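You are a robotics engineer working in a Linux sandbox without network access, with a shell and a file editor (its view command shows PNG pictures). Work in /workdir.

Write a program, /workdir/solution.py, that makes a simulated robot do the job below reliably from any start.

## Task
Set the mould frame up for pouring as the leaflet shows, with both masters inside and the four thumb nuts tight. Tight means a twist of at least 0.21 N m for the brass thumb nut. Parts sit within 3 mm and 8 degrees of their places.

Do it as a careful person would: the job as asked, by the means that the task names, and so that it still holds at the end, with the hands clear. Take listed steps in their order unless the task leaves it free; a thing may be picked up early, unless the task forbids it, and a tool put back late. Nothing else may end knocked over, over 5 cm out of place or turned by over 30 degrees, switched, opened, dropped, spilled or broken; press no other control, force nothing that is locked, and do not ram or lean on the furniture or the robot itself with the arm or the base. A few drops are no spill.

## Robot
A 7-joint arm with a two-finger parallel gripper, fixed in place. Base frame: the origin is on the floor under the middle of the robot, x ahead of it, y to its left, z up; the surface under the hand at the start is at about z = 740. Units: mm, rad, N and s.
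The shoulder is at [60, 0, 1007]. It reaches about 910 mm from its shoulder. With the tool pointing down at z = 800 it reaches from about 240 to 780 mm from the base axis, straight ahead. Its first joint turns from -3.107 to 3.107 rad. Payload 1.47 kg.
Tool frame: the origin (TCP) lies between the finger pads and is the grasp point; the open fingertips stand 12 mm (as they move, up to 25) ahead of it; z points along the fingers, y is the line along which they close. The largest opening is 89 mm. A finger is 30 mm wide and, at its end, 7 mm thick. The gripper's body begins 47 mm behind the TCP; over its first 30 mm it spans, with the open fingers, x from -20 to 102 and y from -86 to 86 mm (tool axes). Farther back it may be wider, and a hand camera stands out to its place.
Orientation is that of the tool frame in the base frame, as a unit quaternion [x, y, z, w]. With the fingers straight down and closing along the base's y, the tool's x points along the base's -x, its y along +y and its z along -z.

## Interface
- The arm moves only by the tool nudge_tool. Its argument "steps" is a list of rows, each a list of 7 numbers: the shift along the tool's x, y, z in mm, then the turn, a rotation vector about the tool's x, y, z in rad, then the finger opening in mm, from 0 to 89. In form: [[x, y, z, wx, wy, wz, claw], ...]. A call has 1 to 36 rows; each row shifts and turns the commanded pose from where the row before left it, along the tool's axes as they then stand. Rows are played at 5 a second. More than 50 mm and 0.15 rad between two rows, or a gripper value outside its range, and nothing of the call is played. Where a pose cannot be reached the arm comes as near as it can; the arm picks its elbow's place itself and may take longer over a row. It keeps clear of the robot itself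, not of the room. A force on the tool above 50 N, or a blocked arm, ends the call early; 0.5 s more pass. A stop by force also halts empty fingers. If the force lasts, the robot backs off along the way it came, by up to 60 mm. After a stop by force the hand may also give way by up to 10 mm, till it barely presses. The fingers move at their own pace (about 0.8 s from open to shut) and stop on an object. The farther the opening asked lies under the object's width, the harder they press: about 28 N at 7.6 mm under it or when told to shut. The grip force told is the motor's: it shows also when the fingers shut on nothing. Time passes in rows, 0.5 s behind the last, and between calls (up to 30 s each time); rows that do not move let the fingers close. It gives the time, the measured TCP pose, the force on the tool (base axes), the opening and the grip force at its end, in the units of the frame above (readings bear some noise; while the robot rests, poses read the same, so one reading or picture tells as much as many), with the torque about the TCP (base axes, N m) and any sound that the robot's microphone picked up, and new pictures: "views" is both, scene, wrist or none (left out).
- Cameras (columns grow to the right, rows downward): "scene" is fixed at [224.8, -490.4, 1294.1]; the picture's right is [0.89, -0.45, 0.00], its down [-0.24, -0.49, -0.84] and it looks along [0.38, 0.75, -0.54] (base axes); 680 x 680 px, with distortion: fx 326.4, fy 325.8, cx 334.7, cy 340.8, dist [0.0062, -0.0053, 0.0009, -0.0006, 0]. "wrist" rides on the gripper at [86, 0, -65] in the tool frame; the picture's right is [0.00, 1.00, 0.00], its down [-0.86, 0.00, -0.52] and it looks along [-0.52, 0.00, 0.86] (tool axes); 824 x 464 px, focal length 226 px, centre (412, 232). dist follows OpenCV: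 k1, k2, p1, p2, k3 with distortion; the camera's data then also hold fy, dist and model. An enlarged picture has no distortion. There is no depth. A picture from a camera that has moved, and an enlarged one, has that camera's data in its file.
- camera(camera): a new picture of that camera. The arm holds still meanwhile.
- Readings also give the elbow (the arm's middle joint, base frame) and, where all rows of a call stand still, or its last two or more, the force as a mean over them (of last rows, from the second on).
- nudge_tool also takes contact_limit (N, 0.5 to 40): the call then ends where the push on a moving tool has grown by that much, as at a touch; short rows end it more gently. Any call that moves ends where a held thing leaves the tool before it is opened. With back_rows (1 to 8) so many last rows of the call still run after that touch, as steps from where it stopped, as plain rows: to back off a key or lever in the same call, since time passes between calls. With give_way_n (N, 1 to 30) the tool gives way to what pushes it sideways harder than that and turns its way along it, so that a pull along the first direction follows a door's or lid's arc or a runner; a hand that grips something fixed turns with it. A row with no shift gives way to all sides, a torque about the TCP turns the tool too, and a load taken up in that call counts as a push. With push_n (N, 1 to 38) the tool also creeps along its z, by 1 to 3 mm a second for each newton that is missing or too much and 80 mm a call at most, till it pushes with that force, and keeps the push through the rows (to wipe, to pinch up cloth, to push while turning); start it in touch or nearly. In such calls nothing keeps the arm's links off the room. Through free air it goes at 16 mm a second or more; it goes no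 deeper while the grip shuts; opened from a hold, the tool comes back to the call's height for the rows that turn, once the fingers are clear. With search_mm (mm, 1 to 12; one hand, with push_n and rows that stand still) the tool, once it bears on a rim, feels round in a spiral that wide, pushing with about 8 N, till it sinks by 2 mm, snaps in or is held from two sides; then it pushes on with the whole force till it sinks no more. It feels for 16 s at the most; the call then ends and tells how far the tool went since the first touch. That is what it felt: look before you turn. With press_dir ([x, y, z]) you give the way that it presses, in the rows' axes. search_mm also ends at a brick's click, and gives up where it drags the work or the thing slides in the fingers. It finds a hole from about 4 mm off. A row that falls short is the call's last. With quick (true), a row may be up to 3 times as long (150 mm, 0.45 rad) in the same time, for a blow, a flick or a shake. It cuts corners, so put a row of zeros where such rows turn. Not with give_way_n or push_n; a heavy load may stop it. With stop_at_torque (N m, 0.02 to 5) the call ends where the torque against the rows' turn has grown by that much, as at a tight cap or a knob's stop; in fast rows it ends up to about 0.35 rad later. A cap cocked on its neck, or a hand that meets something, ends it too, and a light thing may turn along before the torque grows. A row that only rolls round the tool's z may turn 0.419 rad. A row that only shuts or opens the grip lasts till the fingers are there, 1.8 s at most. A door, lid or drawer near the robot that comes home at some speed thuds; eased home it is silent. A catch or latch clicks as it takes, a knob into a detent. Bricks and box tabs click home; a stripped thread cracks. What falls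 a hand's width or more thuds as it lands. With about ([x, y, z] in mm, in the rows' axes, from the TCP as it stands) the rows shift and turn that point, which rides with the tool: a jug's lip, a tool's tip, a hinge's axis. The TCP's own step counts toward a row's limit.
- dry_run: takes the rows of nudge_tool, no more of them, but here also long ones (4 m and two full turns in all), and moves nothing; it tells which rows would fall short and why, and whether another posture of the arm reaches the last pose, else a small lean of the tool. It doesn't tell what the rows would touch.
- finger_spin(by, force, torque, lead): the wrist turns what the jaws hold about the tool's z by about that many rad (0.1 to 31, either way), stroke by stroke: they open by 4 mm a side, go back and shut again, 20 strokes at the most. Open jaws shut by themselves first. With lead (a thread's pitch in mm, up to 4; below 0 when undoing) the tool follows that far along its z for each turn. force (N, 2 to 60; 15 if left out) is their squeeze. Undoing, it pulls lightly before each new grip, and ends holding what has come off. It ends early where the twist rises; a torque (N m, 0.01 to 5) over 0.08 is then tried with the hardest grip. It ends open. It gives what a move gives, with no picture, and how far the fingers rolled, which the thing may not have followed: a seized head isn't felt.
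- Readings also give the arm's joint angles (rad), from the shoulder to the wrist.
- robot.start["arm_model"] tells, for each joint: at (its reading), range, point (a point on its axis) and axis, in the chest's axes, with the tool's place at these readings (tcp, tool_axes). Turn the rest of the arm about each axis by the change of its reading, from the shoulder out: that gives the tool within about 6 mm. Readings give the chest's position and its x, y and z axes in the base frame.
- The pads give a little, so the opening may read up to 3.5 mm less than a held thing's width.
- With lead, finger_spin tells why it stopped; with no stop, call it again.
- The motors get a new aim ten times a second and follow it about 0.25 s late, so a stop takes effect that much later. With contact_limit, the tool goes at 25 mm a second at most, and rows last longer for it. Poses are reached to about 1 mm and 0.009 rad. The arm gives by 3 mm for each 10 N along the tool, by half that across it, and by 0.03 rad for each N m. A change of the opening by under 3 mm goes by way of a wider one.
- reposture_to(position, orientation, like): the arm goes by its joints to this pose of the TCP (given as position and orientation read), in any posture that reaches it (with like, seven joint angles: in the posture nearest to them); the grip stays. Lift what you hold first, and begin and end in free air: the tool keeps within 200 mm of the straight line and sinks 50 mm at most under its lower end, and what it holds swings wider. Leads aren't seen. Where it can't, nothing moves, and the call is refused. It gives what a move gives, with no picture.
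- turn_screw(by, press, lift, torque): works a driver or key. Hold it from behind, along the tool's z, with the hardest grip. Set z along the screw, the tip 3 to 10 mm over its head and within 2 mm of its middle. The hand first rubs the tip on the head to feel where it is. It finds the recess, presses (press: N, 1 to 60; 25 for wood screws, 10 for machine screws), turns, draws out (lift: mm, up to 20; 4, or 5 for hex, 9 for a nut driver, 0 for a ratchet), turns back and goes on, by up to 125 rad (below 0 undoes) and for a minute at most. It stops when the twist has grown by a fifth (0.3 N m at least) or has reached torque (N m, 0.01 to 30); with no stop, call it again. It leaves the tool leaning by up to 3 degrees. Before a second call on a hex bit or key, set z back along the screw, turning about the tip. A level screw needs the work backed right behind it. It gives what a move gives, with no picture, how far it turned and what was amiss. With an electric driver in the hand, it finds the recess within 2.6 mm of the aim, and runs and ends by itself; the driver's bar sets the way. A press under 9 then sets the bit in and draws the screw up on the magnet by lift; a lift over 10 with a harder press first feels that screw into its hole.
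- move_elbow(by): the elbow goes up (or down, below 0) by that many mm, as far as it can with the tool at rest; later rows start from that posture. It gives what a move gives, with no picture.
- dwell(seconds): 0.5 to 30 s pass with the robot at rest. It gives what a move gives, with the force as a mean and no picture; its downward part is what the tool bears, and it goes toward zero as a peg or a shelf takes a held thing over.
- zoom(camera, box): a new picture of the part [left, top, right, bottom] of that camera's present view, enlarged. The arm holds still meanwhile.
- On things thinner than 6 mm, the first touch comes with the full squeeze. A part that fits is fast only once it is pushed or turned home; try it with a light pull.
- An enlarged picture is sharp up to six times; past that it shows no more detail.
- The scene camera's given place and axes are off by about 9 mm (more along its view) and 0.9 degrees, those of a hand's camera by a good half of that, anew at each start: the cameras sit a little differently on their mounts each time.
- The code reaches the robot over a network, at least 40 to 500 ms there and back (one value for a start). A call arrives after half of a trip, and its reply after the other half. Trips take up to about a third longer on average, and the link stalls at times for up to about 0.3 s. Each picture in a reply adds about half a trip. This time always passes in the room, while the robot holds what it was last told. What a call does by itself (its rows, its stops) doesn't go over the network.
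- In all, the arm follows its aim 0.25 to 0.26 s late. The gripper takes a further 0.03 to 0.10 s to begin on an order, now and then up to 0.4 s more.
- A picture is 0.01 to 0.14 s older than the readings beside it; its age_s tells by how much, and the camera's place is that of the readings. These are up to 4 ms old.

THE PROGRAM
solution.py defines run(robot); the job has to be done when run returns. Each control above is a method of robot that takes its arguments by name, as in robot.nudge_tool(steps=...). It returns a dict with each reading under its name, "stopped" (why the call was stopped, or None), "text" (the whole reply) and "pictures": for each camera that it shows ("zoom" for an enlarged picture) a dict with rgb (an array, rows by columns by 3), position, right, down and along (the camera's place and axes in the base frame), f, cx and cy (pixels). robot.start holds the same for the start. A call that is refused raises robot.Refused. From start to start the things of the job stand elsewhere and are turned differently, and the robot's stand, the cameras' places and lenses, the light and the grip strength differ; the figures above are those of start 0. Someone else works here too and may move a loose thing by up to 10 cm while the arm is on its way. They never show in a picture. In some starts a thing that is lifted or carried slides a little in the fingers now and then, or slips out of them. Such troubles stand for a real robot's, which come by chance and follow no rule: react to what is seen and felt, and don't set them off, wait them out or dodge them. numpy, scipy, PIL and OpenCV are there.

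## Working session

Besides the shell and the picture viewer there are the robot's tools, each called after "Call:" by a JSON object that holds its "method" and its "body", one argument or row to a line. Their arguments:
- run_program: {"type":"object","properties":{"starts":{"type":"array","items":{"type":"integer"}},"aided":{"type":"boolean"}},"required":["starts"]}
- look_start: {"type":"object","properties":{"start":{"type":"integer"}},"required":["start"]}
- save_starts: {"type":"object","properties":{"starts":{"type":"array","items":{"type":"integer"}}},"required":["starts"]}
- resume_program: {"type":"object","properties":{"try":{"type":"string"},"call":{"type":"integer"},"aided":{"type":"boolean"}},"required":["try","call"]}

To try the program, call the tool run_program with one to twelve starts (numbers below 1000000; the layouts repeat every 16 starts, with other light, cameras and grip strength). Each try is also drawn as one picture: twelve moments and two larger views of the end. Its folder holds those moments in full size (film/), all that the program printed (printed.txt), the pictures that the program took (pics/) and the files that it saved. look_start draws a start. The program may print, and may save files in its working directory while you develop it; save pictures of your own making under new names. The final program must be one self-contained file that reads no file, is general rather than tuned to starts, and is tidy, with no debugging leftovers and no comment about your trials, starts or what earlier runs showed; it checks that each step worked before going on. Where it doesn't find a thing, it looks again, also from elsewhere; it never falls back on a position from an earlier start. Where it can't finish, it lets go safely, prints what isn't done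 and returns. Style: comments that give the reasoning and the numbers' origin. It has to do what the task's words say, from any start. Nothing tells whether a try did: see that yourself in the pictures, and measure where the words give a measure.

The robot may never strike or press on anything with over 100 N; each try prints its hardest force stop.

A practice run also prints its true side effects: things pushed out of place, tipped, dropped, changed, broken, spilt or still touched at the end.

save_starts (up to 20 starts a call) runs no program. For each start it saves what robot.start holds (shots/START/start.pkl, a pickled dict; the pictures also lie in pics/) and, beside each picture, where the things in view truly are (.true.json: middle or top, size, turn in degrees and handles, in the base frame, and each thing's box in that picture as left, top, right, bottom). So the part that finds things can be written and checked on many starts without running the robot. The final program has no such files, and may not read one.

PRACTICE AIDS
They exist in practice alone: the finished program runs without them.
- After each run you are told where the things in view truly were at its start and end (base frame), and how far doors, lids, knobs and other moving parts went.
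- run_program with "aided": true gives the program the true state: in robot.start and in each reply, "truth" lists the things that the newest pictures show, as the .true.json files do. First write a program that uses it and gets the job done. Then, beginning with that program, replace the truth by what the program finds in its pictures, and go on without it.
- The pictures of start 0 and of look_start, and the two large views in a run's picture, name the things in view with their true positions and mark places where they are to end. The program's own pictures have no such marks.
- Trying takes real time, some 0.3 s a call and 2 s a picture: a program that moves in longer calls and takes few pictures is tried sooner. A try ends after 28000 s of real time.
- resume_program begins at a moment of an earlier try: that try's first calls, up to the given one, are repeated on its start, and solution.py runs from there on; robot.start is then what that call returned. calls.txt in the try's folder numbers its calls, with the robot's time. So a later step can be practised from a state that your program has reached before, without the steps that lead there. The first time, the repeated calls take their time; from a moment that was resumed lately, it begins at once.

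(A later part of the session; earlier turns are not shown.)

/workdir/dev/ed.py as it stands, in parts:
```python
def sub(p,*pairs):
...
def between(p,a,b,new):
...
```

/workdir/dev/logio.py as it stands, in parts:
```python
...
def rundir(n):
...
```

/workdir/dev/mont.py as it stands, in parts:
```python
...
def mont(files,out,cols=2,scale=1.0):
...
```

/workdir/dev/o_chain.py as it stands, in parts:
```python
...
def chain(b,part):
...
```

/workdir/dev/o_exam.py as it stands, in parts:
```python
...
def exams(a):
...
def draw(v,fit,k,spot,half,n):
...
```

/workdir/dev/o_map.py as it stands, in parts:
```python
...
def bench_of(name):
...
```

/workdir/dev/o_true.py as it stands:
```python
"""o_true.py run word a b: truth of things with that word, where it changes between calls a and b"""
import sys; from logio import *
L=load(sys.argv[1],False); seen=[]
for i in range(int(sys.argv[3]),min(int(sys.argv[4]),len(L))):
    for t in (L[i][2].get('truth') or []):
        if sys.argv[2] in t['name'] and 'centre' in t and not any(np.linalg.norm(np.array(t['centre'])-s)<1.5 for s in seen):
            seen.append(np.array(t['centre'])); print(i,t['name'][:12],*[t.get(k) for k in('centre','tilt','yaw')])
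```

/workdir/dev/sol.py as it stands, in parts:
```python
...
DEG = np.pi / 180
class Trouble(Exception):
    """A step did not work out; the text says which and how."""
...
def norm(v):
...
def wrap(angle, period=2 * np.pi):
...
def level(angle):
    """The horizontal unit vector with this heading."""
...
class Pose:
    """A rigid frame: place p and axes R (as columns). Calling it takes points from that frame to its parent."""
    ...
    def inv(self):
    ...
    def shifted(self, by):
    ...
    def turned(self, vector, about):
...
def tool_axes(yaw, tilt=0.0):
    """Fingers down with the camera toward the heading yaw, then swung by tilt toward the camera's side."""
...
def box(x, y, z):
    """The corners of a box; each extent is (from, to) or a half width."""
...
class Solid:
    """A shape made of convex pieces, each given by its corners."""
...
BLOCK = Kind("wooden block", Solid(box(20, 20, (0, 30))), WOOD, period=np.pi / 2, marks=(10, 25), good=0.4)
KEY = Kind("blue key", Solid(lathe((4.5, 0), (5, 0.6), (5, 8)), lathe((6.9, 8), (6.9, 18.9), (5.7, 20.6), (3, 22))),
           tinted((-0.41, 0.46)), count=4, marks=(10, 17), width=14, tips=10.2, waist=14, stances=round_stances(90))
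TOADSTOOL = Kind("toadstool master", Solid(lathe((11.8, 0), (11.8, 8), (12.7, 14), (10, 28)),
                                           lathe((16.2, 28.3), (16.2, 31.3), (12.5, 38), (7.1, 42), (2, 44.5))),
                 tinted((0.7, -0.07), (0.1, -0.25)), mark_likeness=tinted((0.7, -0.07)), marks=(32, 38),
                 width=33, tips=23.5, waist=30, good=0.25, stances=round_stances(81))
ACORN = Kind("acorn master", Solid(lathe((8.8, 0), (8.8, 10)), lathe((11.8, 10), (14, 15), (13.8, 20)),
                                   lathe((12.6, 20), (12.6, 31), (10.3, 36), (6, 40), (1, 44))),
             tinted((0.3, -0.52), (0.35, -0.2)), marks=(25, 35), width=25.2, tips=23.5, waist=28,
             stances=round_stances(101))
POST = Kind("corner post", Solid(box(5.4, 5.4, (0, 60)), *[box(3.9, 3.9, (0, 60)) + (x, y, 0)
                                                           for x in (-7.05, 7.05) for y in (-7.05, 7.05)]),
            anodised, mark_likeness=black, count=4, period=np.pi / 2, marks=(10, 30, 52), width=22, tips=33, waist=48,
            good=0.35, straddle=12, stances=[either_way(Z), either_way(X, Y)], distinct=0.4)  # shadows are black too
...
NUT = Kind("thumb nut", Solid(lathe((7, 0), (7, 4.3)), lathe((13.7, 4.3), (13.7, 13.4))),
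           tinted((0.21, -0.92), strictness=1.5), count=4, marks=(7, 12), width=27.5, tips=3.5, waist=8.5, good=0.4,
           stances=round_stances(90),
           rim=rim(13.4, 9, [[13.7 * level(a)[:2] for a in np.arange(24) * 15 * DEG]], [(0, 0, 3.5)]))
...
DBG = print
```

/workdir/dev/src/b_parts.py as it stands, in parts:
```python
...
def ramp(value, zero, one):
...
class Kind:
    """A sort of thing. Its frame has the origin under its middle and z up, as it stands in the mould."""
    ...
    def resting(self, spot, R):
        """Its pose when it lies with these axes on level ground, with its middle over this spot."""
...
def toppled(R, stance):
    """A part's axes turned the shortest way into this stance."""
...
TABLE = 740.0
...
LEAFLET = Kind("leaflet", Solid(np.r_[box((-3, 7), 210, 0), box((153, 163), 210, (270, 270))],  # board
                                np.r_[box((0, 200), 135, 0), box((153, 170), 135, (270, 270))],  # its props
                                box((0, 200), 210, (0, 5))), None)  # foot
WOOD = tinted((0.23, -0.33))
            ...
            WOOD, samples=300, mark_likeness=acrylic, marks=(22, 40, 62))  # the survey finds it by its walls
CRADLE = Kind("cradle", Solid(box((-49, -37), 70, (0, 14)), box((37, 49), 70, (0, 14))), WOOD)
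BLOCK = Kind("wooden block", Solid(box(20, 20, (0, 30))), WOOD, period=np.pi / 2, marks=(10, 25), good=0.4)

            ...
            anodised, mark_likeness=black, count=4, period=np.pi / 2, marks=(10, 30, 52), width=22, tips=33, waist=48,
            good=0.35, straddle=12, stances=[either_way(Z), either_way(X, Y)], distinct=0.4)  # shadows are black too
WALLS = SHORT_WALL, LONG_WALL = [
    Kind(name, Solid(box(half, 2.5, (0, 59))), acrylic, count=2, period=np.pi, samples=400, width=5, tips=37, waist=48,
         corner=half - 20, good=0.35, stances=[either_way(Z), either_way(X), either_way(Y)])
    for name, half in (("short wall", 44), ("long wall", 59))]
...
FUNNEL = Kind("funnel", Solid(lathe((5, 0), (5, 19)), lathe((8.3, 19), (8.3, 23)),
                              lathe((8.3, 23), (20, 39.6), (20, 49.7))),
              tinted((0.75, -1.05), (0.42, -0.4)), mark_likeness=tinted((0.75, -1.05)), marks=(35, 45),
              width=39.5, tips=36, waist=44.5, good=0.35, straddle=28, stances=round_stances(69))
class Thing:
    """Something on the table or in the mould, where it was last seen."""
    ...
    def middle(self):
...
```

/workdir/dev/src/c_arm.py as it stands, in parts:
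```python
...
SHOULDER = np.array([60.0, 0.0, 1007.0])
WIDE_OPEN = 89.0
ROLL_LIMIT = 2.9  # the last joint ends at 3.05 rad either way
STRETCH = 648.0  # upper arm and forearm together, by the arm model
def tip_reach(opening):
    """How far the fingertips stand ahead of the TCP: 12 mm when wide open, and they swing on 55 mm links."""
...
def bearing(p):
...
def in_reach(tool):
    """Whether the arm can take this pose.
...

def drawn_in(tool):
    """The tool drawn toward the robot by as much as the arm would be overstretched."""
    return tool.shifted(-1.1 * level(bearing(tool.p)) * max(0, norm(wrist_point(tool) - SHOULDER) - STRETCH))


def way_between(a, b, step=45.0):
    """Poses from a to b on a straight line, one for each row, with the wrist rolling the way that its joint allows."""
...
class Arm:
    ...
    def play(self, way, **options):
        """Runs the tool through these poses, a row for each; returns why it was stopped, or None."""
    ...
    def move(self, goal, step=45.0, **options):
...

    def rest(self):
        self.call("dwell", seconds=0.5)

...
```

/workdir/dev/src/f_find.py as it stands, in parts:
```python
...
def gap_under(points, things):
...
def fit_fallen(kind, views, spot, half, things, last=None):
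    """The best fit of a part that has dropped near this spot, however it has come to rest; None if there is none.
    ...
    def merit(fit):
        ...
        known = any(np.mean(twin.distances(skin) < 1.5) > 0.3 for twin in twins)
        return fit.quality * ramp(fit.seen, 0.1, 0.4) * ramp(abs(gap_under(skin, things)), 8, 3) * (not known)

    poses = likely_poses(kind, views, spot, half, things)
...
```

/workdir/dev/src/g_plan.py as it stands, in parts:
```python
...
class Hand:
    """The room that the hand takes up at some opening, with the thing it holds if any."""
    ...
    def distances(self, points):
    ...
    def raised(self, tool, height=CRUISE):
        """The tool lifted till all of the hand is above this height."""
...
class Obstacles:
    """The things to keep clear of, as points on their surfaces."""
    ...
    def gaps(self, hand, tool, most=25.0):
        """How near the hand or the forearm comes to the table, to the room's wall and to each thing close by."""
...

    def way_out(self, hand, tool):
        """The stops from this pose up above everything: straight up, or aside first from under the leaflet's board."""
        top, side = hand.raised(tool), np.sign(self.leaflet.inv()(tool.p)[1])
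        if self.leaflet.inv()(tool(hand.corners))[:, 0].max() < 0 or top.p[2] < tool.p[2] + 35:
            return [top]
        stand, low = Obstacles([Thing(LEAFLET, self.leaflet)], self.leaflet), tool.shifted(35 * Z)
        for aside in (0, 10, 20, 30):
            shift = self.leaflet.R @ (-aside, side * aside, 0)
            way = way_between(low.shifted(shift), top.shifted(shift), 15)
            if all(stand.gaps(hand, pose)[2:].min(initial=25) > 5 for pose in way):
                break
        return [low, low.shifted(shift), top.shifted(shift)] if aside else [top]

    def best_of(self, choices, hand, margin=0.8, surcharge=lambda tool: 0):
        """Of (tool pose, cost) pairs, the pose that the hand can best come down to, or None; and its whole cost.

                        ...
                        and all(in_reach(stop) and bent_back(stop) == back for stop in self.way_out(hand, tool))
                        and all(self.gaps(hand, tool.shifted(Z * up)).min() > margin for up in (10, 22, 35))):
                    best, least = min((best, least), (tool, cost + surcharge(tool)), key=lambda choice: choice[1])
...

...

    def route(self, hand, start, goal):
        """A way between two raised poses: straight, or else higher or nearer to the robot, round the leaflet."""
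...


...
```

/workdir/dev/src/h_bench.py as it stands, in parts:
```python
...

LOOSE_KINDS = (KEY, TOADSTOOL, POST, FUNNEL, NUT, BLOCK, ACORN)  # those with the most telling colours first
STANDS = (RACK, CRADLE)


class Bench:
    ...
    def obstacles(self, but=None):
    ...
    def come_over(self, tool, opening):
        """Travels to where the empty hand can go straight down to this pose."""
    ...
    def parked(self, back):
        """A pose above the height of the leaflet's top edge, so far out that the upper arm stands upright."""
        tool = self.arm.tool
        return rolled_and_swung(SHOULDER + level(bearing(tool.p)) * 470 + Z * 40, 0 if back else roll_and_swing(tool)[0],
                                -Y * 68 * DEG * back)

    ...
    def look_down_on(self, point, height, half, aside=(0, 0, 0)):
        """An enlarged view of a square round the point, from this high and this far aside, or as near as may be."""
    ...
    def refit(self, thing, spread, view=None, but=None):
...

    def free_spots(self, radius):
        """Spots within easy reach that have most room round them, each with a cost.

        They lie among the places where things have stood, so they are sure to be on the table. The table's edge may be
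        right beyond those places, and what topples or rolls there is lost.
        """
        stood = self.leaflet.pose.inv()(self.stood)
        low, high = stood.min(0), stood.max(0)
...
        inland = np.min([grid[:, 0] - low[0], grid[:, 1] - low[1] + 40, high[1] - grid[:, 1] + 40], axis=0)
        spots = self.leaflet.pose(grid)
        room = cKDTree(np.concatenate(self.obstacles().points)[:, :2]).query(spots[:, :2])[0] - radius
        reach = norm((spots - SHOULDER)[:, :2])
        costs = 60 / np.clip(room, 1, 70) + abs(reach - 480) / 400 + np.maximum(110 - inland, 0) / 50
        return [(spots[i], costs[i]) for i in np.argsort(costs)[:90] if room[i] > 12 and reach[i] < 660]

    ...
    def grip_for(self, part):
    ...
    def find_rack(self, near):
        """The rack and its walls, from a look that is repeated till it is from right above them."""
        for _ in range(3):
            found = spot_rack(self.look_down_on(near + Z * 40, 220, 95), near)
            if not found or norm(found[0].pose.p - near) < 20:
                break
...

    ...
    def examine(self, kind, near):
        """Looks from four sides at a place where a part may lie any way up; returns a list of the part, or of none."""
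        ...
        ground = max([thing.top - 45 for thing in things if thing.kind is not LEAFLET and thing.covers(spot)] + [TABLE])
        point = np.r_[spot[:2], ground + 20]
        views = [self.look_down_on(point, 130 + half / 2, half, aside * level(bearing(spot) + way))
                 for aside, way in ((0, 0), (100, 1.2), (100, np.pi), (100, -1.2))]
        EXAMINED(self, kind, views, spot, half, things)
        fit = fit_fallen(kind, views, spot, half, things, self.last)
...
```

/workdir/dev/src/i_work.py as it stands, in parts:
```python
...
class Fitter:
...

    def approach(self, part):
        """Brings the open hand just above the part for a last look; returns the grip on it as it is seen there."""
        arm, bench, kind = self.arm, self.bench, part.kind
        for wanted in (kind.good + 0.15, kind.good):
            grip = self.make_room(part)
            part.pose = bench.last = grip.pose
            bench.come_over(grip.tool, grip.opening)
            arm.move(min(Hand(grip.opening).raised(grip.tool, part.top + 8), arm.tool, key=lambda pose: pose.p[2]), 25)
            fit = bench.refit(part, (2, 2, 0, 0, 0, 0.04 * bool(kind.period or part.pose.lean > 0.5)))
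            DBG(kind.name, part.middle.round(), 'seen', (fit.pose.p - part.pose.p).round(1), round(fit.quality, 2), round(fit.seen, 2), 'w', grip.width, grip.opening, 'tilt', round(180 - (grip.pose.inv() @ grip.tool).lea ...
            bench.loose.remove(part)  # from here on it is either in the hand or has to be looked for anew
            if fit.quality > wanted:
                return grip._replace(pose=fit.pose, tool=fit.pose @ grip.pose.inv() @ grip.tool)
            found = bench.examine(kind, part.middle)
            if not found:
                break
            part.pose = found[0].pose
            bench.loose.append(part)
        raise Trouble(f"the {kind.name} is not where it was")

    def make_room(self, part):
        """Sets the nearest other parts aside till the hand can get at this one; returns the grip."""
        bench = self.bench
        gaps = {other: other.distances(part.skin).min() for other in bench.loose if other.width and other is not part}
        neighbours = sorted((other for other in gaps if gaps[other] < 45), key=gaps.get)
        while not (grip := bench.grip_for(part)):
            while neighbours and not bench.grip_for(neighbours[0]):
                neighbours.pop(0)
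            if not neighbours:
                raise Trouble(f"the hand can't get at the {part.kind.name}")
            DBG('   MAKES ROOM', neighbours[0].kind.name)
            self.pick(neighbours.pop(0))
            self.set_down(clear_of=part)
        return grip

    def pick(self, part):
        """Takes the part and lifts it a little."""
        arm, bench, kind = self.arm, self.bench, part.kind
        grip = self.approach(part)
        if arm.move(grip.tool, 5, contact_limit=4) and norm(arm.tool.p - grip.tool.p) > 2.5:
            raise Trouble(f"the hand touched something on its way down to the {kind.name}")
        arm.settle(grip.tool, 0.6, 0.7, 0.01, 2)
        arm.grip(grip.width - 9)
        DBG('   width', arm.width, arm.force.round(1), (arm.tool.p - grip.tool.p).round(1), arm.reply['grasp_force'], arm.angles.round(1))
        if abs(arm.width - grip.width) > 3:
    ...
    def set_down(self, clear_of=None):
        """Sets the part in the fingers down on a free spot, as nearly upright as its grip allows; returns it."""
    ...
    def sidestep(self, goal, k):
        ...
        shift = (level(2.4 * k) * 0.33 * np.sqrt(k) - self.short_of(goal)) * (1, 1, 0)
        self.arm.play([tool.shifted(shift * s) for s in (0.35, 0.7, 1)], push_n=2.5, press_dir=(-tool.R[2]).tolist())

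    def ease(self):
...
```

View /tmp/m.png

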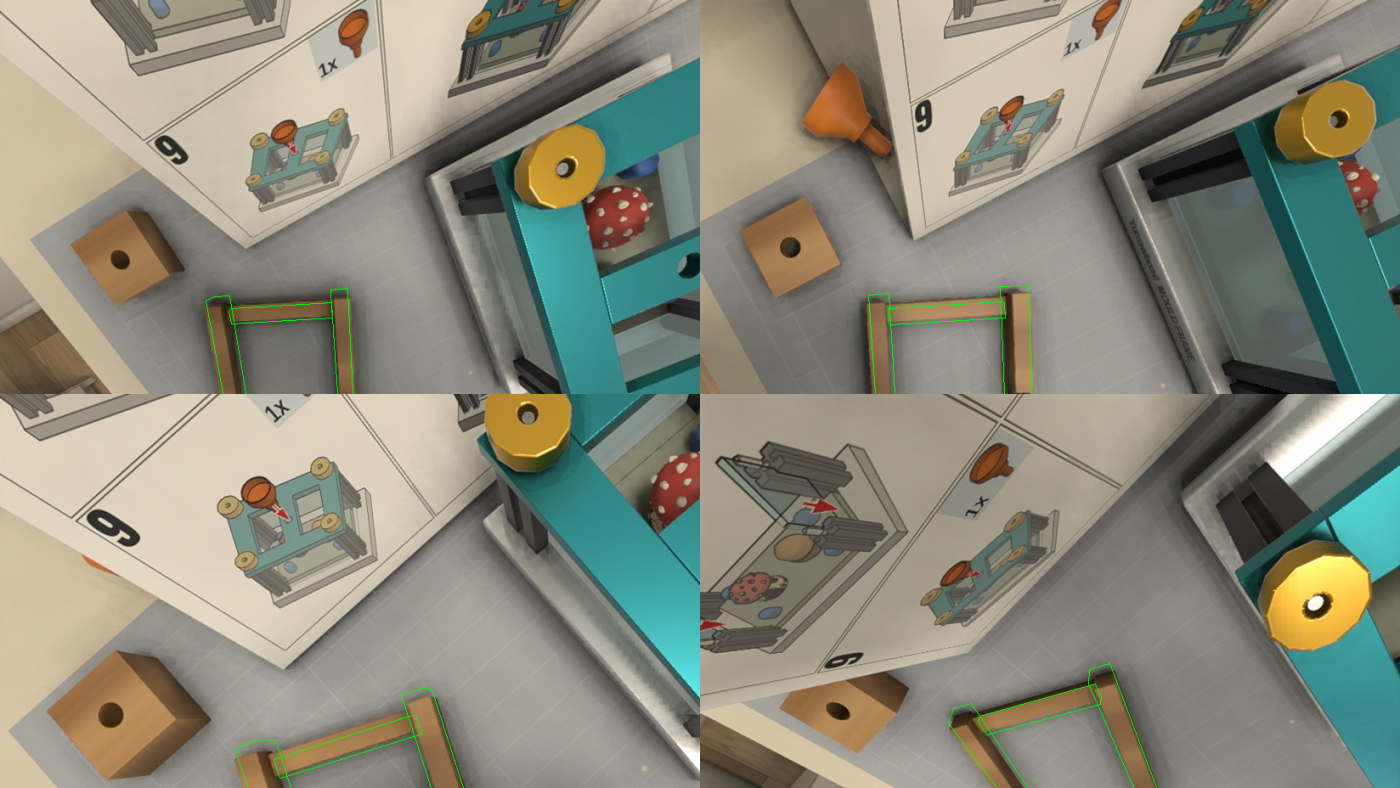

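```bash
cd /workdir/dev && awk '$1>=628 && $1<=690' ../runs/032_start14/out.txt | grep -v -E "likely|fits" | cut -c1-150;  echo; awk '$1>=76 && $1<=86' ../runs/032_start12/out.txt | cut -c1-150
```

```text
 628    base [-0.   -0.31  0.  ] 1 0.99 0.35
 630    hold [ 0.63  0.1  -0.01] [ 0.69  0.1  -0.04] -3.0 1.0 0.99 
 633 DROPPED corner post from [476. 452. 873.] in mould frame [-65.  50. 133.]
 633    first [ 0.6 -0.4 84.3]
 633    touch 0 [ 0.6 -0.4 84.3]
 637    base [0.15 0.59 0.  ] -2 0.99 0.66
 637    sits [ 0.17  0.42 -1.23] -1.2 0.84 0.71
 639    felt top [ 2.   2.4 17. ] [-1.1 -0.7  0.3] True
 644 corner post [476. 453. 804.] seen [ 0.9 -0.9  0. ] 0.38 1.0 w 22 36 tilt 0 0 gap 15.0
 657    examined corner post [476. 453. 740.] [476.6 452.5 786.8] 180 0.73 0.83 0.71
 661 corner post [477. 453. 787.] seen [ 0.  -0.1  0. ] 1.0 0.72 w 22 36 tilt 0 0 gap 13.2
 665    width 22.1 [-0.4 -0.   0.3] [ 1.1 -1.  -0.8] 27.7 [ 0.7  0.7  0.1  1.6 -0.1  0.9 -1.4]
 666 TROUBLE the corner post does not sit in its place |  22.1
 670    base [ 0.14 -0.03  0.  ] 0 0.92 0.61
 672    hold [0.65 0.04 0.06] [0.63 0.04 0.12] -2.0 1.0 1.0 
 678    first [-0.3  1.2 77. ]
 678    touch 0 [-0.3  1.2 77. ]
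 679    down [ 0.1  0.5 62.9] [-0. -2. -0.] True
 680    down [-0.4  0.6 -0.1] [-2. -2. -1.] False
 685    base [-0.13 -0.01  0.  ] 0 1.0 0.68
 685    sits [0.02 0.34 4.22] 4.2 0.73 0.61
 688    felt top [-0.2  0.1 -0. ] [ 0.5  0.2 -0.3] True
 688 state 8 t 901.0

  77    hold [ 0.19 -0.17  0.05] [ 0.15 -0.17  0.05] 5.0 0.97 0.97 
  79 DROPPED blue key from [404. 428. 791.] in mould frame [-40. -30.  50.]
  79    first [-3.6  0.2 21.2]
  79    touch 0 [-3.6  0.2 21.2]
  84    base [0.15 0.45 0.  ] 0 0.99 0.94
  84    sits [0. 0. 0.] 0.0 0.0 0.91
  84 TROUBLE the blue key does not sit in its place |  20.1
```

```bash
cd /workdir/dev && cp -r src src_r32 && python3 - <<'E'
from ed import *
sub('src/b_parts.py',
('''CRADLE = Kind("cradle", Solid(box((-49, -37), 70, (0, 14)), box((37, 49), 70, (0, 14))), WOOD)
''','''CRADLE = Kind("cradle", Solid(*[box(6, 70, (0, 14)) + X * x for x in (-43, 43)],
                              *[box(37, 6, (0, 8)) + Y * y for y in (-59, 59)]), WOOD)
'''),('straddle=12','straddle=14'))
sub('src/c_arm.py',('WIDE_OPEN = 89.0\n','SHUT, WIDE_OPEN = 2.0, 89.0\n'),
('''def drawn_in(tool):''','''def withdrawn(tool, by):
    """The tool lifted by this much along its pads, so that these clear a part that leans between them."""
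    up = Z - tool.R[:, 1] * tool.R[2, 1]
    return tool.shifted(by * up / up[2])


def drawn_in(tool):'''))
between('src/g_plan.py','    def way_out','    def best_of','''    def way_out(self, hand, tool):
        """The stops from this pose up above everything: along the pads, aside from under the leaflet's board, up."""
        top, low, side = hand.raised(tool), withdrawn(tool, 35), np.sign(self.leaflet.inv()(tool.p)[1])
        if top.p[2] < low.p[2]:
            return [top]
        stand = Obstacles([Thing(LEAFLET, self.leaflet)], self.leaflet)
        in_front = self.leaflet.inv()(low(hand.corners))[:, 0].max() < 0
        for aside in (0, 10, 20, 30):
            out = low.shifted(self.leaflet.R @ (-aside, side * aside, 0))
            if in_front or all(stand.gaps(hand, pose)[2:].min(initial=25) > 5
                               for pose in way_between(out, hand.raised(out), 15)):
                break
        return [low, out, hand.raised(out)] if norm((out.p - tool.p)[:2]) > 1.5 else [top]

''')
sub('src/g_plan.py',('tool.shifted(Z * up)).min() > margin','withdrawn(tool, up)).min() > margin'),
('''    def route(self''','''    def drag_for(self, part, on_table):
        """A pose for the shut fingertips on top of the part, and the shift that takes it farthest into the open."""
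        hand, skin, shifts = Hand(SHUT), part.skin, []
        points = np.concatenate(self.points)
        others = cKDTree(points[points[:, 2] > skin[:, 2].min() + 3, :2])
        deepest = min(gap_under(skin, self.things), 0) - 1.5
        for way in np.arange(24) * 15 * DEG:
            for length in range(8, 150 if part.kind.period else 25, 8):  # a round part soon rolls out from under them
                shift = length * level(way)
                if gap_under(skin[::3] + shift, self.things) < deepest or not on_table(part.middle + shift):
                    break
                room = np.minimum(others.query((skin[::3] + shift)[:, :2])[0] / 16, 1)
                shifts.append((room.min() + room.mean() - length / 500, shift))
        tools = []
        for yaw, tilt, aside in itertools.product(np.arange(24) * 15 * DEG, (0, 0.3, 0.6), (0, -12, 12)):
            tool = Pose(part.middle + 90 * Z, tool_axes(yaw, tilt)) @ Pose((aside, 0, -tip_reach(SHUT)))
            for _ in range(5):  # down onto the part
                tool = tool.shifted(-Z * hand.distances(tool.inv()(skin)).min())
            tools.append((tool, 2 * tilt + abs(aside) / 20))
        for _, shift in sorted(shifts, key=lambda pair: -pair[0])[:12]:
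            def blocked(tool, shares=np.linspace(0.2, 1, 5)):
                return np.inf if any(self.gaps(hand, tool.shifted(shift * s)).min() < 1 for s in shares) else 0
            tool, _ = self.best_of([pair for pair in tools if in_reach(pair[0].shifted(shift))], hand, 1, blocked)
            if tool:
                return tool, shift
        raise Trouble(f"the hand can't get at the {part.kind.name}")

    def route(self'''))
sub('src/f_find.py',
('''        return fit.quality * ramp(fit.seen, 0.1, 0.4) * ramp(abs(gap_under(skin, things)), 8, 3) * (not known)
''','''        rests = np.interp(gap_under(skin, things), (-14, -5, 3, 8), (0, 1, 1, 0))
        return fit.quality * ramp(fit.seen, 0.1, 0.4) * rests * (not known)
'''))
sub('src/h_bench.py',
('''    def free_spots(self, radius):
        """Spots within easy reach that have most room round them, each with a cost.

        They lie among the places where things have stood, so they are sure to be on the table. The table's edge may be
        right beyond those places, and what topples or rolls there is lost.
        """
        stood = self.leaflet.pose.inv()(self.stood)
        low, high = stood.min(0), stood.max(0)
        grid = np.array([(depth, side, 0) for depth in np.arange(low[0] + 10, -20, 20)
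                         for side in np.arange(low[1] + 10, high[1], 20)])
        inland = np.min([grid[:, 0] - low[0], grid[:, 1] - low[1] + 40, high[1] - grid[:, 1] + 40], axis=0)
        spots = self.leaflet.pose(grid)
''','''    def inland(self, points):
        """How far points are within the ground on which things have stood; the table's edge may be 20 mm beyond it."""
        back = self.leaflet.pose.inv()
        stood, (depth, side, _) = back(self.stood), back(points).T
        return np.min([depth - stood[:, 0].min(), side - stood[:, 1].min() + 20, stood[:, 1].max() - side + 20], axis=0)

    def free_spots(self, radius):
        """Spots within easy reach, with room round them and far from the table's edge, each with a cost."""
        spots = self.leaflet.pose([(depth, side, 0) for depth in range(-310, -20, 20) for side in range(-440, 441, 20)])
        spots = spots[self.inland(spots) > 5]
'''),
('np.maximum(110 - inland, 0) / 50','np.maximum(100 - self.inland(spots), 0) / 50'),
('''        point = np.r_[spot[:2], ground + 20]
        views = [self.look_down_on(point, 130 + half / 2, half, aside * level(bearing(spot) + way))
                 for aside, way in ((0, 0), (100, 1.2), (100, np.pi), (100, -1.2))]
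''','''        point, board = np.r_[spot[:2], ground + 20], self.leaflet.pose
        # Beside the leaflet, all the views have to be from the side where its board is not in the way.
        depth, side, _ = board.inv()(spot)
        away = board.yaw + np.sign(side) * np.pi / 2
        asides = ([30 * level(away)] + [110 * level(away + way) for way in (1, 0, -1)] if depth > 0 and abs(side) < 300
                  else [0 * X] + [100 * level(bearing(spot) + way) for way in (1.2, np.pi, -1.2)])
        views = [self.look_down_on(point, 130 + half / 2, half, aside) for aside in asides]
'''))
between('src/i_work.py','    def approach','    def pick','''    def approach(self, part):
        """Brings the open hand just above the part for a last look; returns the grip on it as it is seen there."""
        arm, bench, kind = self.arm, self.bench, part.kind
        for examined in range(5):
            grip = bench.grip_for(part)
            if grip:
                part.pose = bench.last = grip.pose
                bench.come_over(grip.tool, grip.opening)
                height = min(Hand(grip.opening).raised(grip.tool, part.top + 8).p[2], arm.tool.p[2])
                arm.move(withdrawn(grip.tool, height - grip.tool.p[2]), 25)
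                fit = bench.refit(part, (2, 2, 0, 0, 0, 0.04 * bool(kind.period or part.pose.lean > 0.5)))
                DBG(kind.name, part.middle.round(), 'seen', (fit.pose.p - part.pose.p).round(1), round(fit.quality, 2), round(fit.seen, 2), 'w', grip.width, grip.opening, 'tilt', round(180 - (grip.pose.inv() @ grip.tool).lean / DEG), round(180 - grip.tool.lean / DEG), 'gap', bench.obstacles(part).gaps(Hand(grip.opening), grip.tool)[1:].min().round(1))
                bench.loose.remove(part)  # from here on it is either in the hand or has to be looked for anew
                if fit.quality > kind.good + 0.15:
                    return grip._replace(pose=fit.pose, tool=fit.pose @ grip.pose.inv() @ grip.tool)
                if examined:  # four views have only just agreed on it
                    return grip
            else:
                self.drag(part)
            found = bench.examine(kind, part.middle)
            if not found:
                raise Trouble(f"the {kind.name} is not where it was")
            part.pose = found[0].pose
            bench.loose.append(part)
        raise Trouble(f"the hand can't get at the {kind.name}")

    def drag(self, part):
        """Draws a part that the fingers can't get round into the open, with their tips pressing lightly on its top."""
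        arm, bench = self.arm, self.bench
        edge = min(bench.inland(part.middle), 0) - 5
        tool, shift = bench.obstacles(part).drag_for(part, lambda spot: bench.inland(spot) > edge)
        bench.come_over(tool, SHUT)
        bench.loose.remove(part)
        if not arm.move(tool.shifted(6 * Z), 5, contact_limit=4):
            arm.move(tool.shifted(-2 * Z), 1.2, contact_limit=2)
            DBG('   DRAGS', part.kind.name, shift.round(), (arm.tool.p - tool.p).round(1), round(180 - tool.lean / DEG), bool(arm.reply['stopped']))
            arm.press([arm.tool] * 3 + way_between(arm.tool, arm.tool.shifted(shift), 4.5), 3)
            part.pose = bench.last = part.pose.shifted(shift)

''')
sub('src/i_work.py',
('''        self.arm.play([tool.shifted(shift * s) for s in (0.35, 0.7, 1)], push_n=2.5, press_dir=(-tool.R[2]).tolist())
''','''        self.arm.press([tool.shifted(shift * s) for s in (0.35, 0.7, 1)], 2.5)
'''),
('''        tool = self.arm.tool
        self.arm.play([tool] * 8, push_n=4, give_way_n=1, press_dir=(-tool.R[2]).tolist())
''','''        self.arm.press([self.arm.tool] * 8, 4, give_way_n=1)
'''))
sub('src/c_arm.py',('''    def rest(self):''','''    def press(self, way, force, **options):
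        """Runs the tool through these poses while it pushes straight down with this force."""
        self.play(way, push_n=force, press_dir=(-self.tool.R[2]).tolist(), **options)

    def rest(self):'''))
E
./build.sh; export OMP_NUM_THREADS=1; cat > o_tmp.py <<'E'
from o_exam import *
from o_chain import chain
from o_map import bench_of,draw
S.DBG=lambda *a:None; ims=[]
for a in '29_1:740 29_4:127 32_1:833 32_14:815 32_9:774 32_2:772 32_4:789,931 32_12:879'.split():
  for run,c,kind,V,spot,half,things,last in exams(a):
    fit=S.fit_fallen(kind,V[:2] if kind is FUNNEL else V,spot,half,things,last)
    if not fit: print(a,'no fit'); continue
    st=sorted([(int(f.split('state')[-1][:-4]),f) for f in glob.glob(rundir(run)+'/state*.pkl')]); st=[f for k,f in st if k>=c][:1]
    b=bench_of('/'.join((st[0] if st else rundir(run)+'/cal.pkl').split('/')[-2:]))
    b.loose=[t for t in b.loose if not(t.kind is kind and norm(t.middle-fit.pose(kind.solid.middle))<25)]
    part=Thing(kind,fit.pose,True); b.loose.append(part); out=[]
    if not b.grip_for(part):
        t=time.time(); edge=min(b.inland(part.middle),0)-5
        try: tool,shift=b.obstacles(part).drag_for(part,lambda s:b.inland(s)>edge)
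        except Trouble as e: print(a,e); continue
        out=['drag',shift.round(),round(180-tool.lean/DEG),round(time.time()-t)]
        im=draw(b,[part.skin[::5]+shift],2100); q=np.array([550-part.middle[1],1050-part.middle[0]])*2100/1100; ims.append(cv2.getRectSubPix(im,(500,500),tuple(q)))
        part.pose=part.pose.shifted(shift)
        if kind in WALLS: part.pose=kind.resting(np.r_[part.middle[:2],TABLE],toppled(part.pose.R,kind.stances[2]))
    print(run,c,kind.name,*out,*chain(b,part),flush=True)
mont(ims,'/tmp/m.png',3,0.8)
E
timeout 550 python3 o_tmp.py
```

```text
2197 solution.py
29_1 740 corner post drag [ -0. -16.   0.] 0 1 [l90 t0 w22+14 0s -> l90 t0 d0 0s] [l90 t54 w22+14 0s -> l0 t36 d0 0s] [l0 t0 w22+14 0s OK
29_4:127 the hand can't get at the blue key
32_1 833 short wall drag [-28. -16.   0.] 0 1 [l90 t62 w59+14 1s -> l90 t28R d0 0s] [l90 t62 w5+14 0s -> l0 t28R d0 0s] [l0 t0 w5+14 0s OK
32_14 815 short wall drag [-56.   0.   0.] 0 1 [l90 t62 w59+14 0s -> l90 t28R d0 0s] [l90 t62 w5+14 0s -> l0 t28R d0 0s] [l0 t0 w5+14 0s OK
32_9 774 short wall drag [7. 4. 0.] 0 1 NO GRIP
32_2 772 short wall [l27 t27 w5+14 0s OK
32_4 789 long wall [l35 t32 w5+14 0s -> l0 t12R d0 0s] [l0 t0 w5+14 0s OK
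32_4 931 top plate [l41 t41 w24+14 0s OK
32_12:879 no fit
```

View /tmp/m.png

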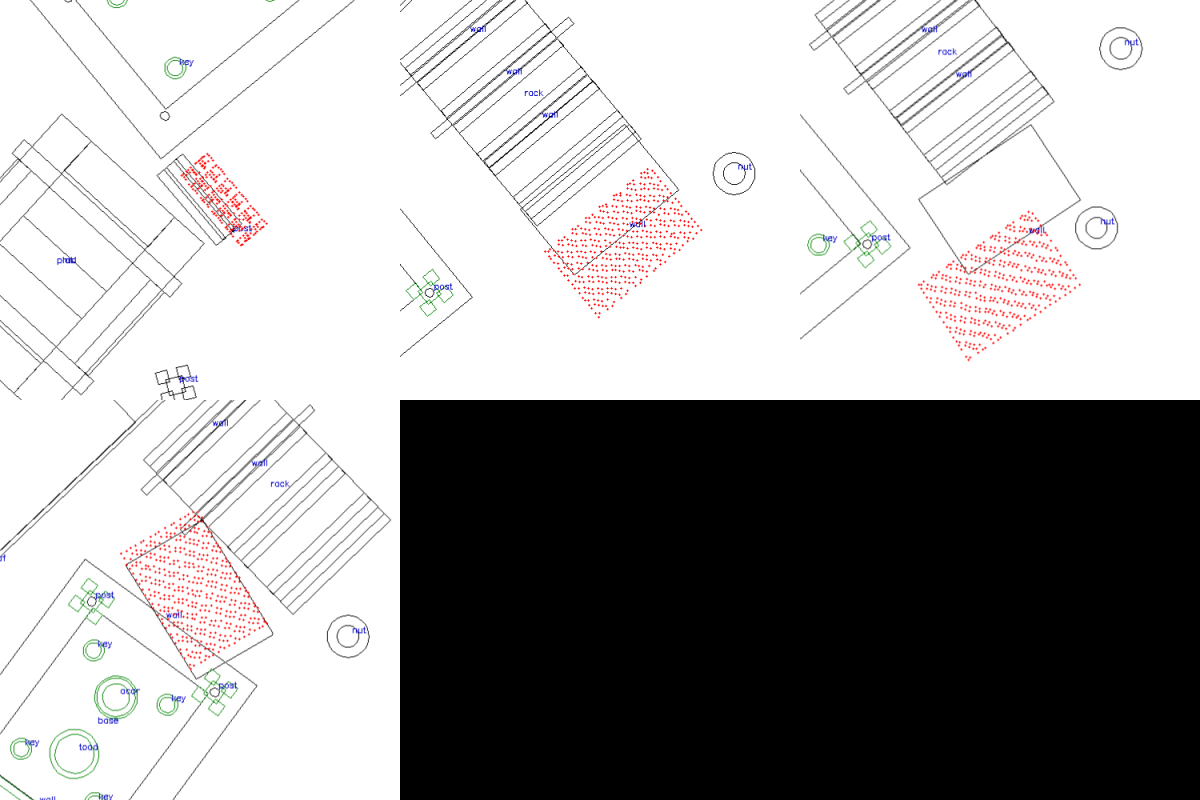

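```bash
cd /workdir/dev && python3 - <<'E'
from ed import *
between('src/g_plan.py','    def drag_for','    def route','''    def drag_for(self, part, on_table):
        """The way for shut fingertips on top of the part that takes it farthest into the open, or None.

        A wall may be drawn by one end, and then swings about the other. A round part soon rolls out from under them.
        """
        kind, hand, skin, drags = part.kind, Hand(SHUT), part.skin, []
        points = np.concatenate(self.points)
        others = cKDTree(points[points[:, 2] > skin[:, 2].min() + 3, :2])
        deepest = min(gap_under(skin, self.things), 0) - 1.5
        for x, way in itertools.product({0, kind.corner, -kind.corner}, np.arange(24) * 15 * DEG):
            spot, moves = part.middle + x * part.pose.R[:, 0], [Pose()]
            for length in range(5, 150 if kind.period else 26, 5):
                twist = np.arctan2(np.sign(x) * length * np.cross(part.pose.R[:, 0], level(way))[2], kind.radius + abs(x))
                moves = moves + [Pose().turned(Z * twist, spot).shifted(length * level(way))]
                there = moves[-1](skin[::3])
                if gap_under(there, self.things) < deepest or not on_table(moves[-1](part.middle)):
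                    break
                room = np.minimum(others.query(there[:, :2])[0] / 16, 1)
                drags.append((room.min() + 2 * room.mean() - length / 500 - abs(x) / 500, spot, moves))
        for _, spot, moves in sorted(drags, key=lambda drag: -drag[0])[:40:3]:
            tools = []
            for yaw, tilt, aside in itertools.product(np.arange(24) * 15 * DEG, (0, 0.3, 0.6), (0, -10, 10, -15, 15)):
                tool = Pose(spot + 90 * Z, tool_axes(yaw, tilt)) @ Pose((aside, 0, -tip_reach(SHUT)))
                for _ in range(5):  # down onto the part
                    tool = tool.shifted(-Z * hand.distances(tool.inv()(skin)).min())
                if all(in_reach(move @ tool) and self.gaps(hand, move @ tool).min() > 1 for move in moves[::-4]):
                    tools.append((tool, 2 * tilt + abs(aside) / 20))
            tool, _ = self.best_of(tools, hand)
            if tool:
                return [move @ tool for move in moves]
        return None

''')
between('src/i_work.py','    def drag','    def pick','''    def make_room(self, part):
        """Draws a part that the fingers can't get round into the open; failing that, sets its neighbour aside."""
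        arm, bench = self.arm, self.bench
        edge = min(bench.inland(part.middle), 0) - 5
        way = bench.obstacles(part).drag_for(part, lambda spot: bench.inland(spot) > edge)
        if way:
            bench.come_over(way[0], SHUT)
            if not arm.move(way[0].shifted(6 * Z), 5, contact_limit=4):
                arm.move(way[0].shifted(-2 * Z), 1.2, contact_limit=2)
                DBG('   DRAGS', part.kind.name, (way[-1].p - way[0].p).round(), round(wrap(way[-1].yaw - way[0].yaw) / DEG), (arm.tool.p - way[0].p).round(1), round(180 - way[0].lean / DEG), bool(arm.reply['stopped']))
                arm.press([tool.shifted(arm.tool.p - way[0].p) for tool in way[:1] * 2 + way], 3)
                part.pose = bench.last = way[-1] @ way[0].inv() @ part.pose
            return
        gaps = {other: other.distances(part.skin).min() for other in bench.loose
                if other.kind in SMALL_PARTS and other is not part}
        neighbour = next((other for other in sorted(gaps, key=gaps.get) if gaps[other] < 45 and bench.grip_for(other)),
                         None)
        if not neighbour:
            raise Trouble(f"the hand can't get at the {part.kind.name}")
        DBG('   MAKES ROOM', neighbour.kind.name)
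        self.pick(neighbour)
        self.set_down(clear_of=part)

''')
sub('src/i_work.py',('''                self.drag(part)
''','''                self.make_room(part)
                bench.loose.remove(part)
'''))
sub('src/h_bench.py',('''LOOSE_KINDS = (KEY, TOADSTOOL, POST, FUNNEL, NUT, BLOCK, ACORN)  # those with the most telling colours first
''','''LOOSE_KINDS = (KEY, TOADSTOOL, POST, FUNNEL, NUT, BLOCK, ACORN)  # those with the most telling colours first
SMALL_PARTS = [kind for kind in LOOSE_KINDS if kind is not BLOCK]
'''))
sub('o_tmp.py',("""        try: tool,shift=b.obstacles(part).drag_for(part,lambda s:b.inland(s)>edge)
        except Trouble as e: print(a,e); continue
        out=['drag',shift.round(),""","""        way=b.obstacles(part).drag_for(part,lambda s:b.inland(s)>edge)
        if not way: print(a,'no drag'); break
        tool=way[0]; M=way[-1]@tool.inv()
        out+=['drag',(way[-1].p-tool.p).round(),round(M.yaw/DEG),"""),('part.skin[::5]+shift','M(part.skin[::5])'),('part.pose.shifted(shift)','M@part.pose'),('    if not b.grip_for(part):\n','    for _ in range(3):\n        if b.grip_for(part): break\n'),
("29_1:740 29_4:127 32_1:833 32_14:815 32_9:774 32_2:772 32_4:789,931 32_12:879","29_4:127 32_1:833 32_14:815 32_9:774"))
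E
./build.sh; export OMP_NUM_THREADS=1; timeout 550 python3 o_tmp.py; O=/tmp/m2.png python3 o_exam.py 32_12:879 -v | cut -c1-200
```

```text
2214 solution.py
29_4 127 blue key drag [14. 14.  0.] 0 0 2 [l90 t3 w14+14 0s -> l90 t0 d0 0s] [l90 t62 w14+14 0s -> l0 t28 d2 0s] [l0 t0 w14+14 0s OK
32_1 833 short wall drag [-34.  -9.   0.] 0 0 5 [l90 t62 w59+14 1s -> l90 t28R d0 0s] [l90 t62 w5+14 0s -> l0 t28R d0 0s] [l0 t0 w5+14 0s OK
32_14 815 short wall drag [-60.   0.   0.] 0 0 4 [l90 t62 w59+14 0s -> l90 t28R d0 0s] [l90 t62 w5+14 0s -> l0 t28R d0 0s] [l0 t0 w5+14 0s OK
32_9 774 short wall drag [14. 14.  0.] 0 0 2 drag [-93. -98.   0.] 27 34 11 [l90 t22 w59+14 9s -> l90 t22 d0 0s] [l90 t62B w59+14 0s -> l90 t28R d0 0s] [l90 t62 w5+14 0s -> l0 t28R d0 0s] [l0 t0 w5+14 0s OK
     likely [314. 653. 780.] 154 0.37
     likely [314. 658. 779.] 157 0.37
     likely [313. 658. 778.] 154 0.37
     likely [315. 656. 775.] 156 0.37
     likely [315. 659. 775.] 144 0.37
     likely [312. 656. 780.] 164 0.37
     fits (array([313., 652., 794.]), 169, np.float64(0.14)) (array([311., 657., 791.]), 170, np.float64(0.11)) (array([314., 652., 780.]), 72, np.float64(0.09))
     fits (array([312., 653., 795.]), 166, np.float64(0.16)) (array([311., 657., 791.]), 167, np.float64(0.12)) (array([314., 651., 780.]), 72, np.float64(0.1))
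     fits (array([312., 653., 796.]), 166, np.float64(0.16))
   examined funnel [366. 645. 740.] [311.8 652.9 795.7] 166 0.16 0.16 0.93
32_12 879 funnel None 5 s
```

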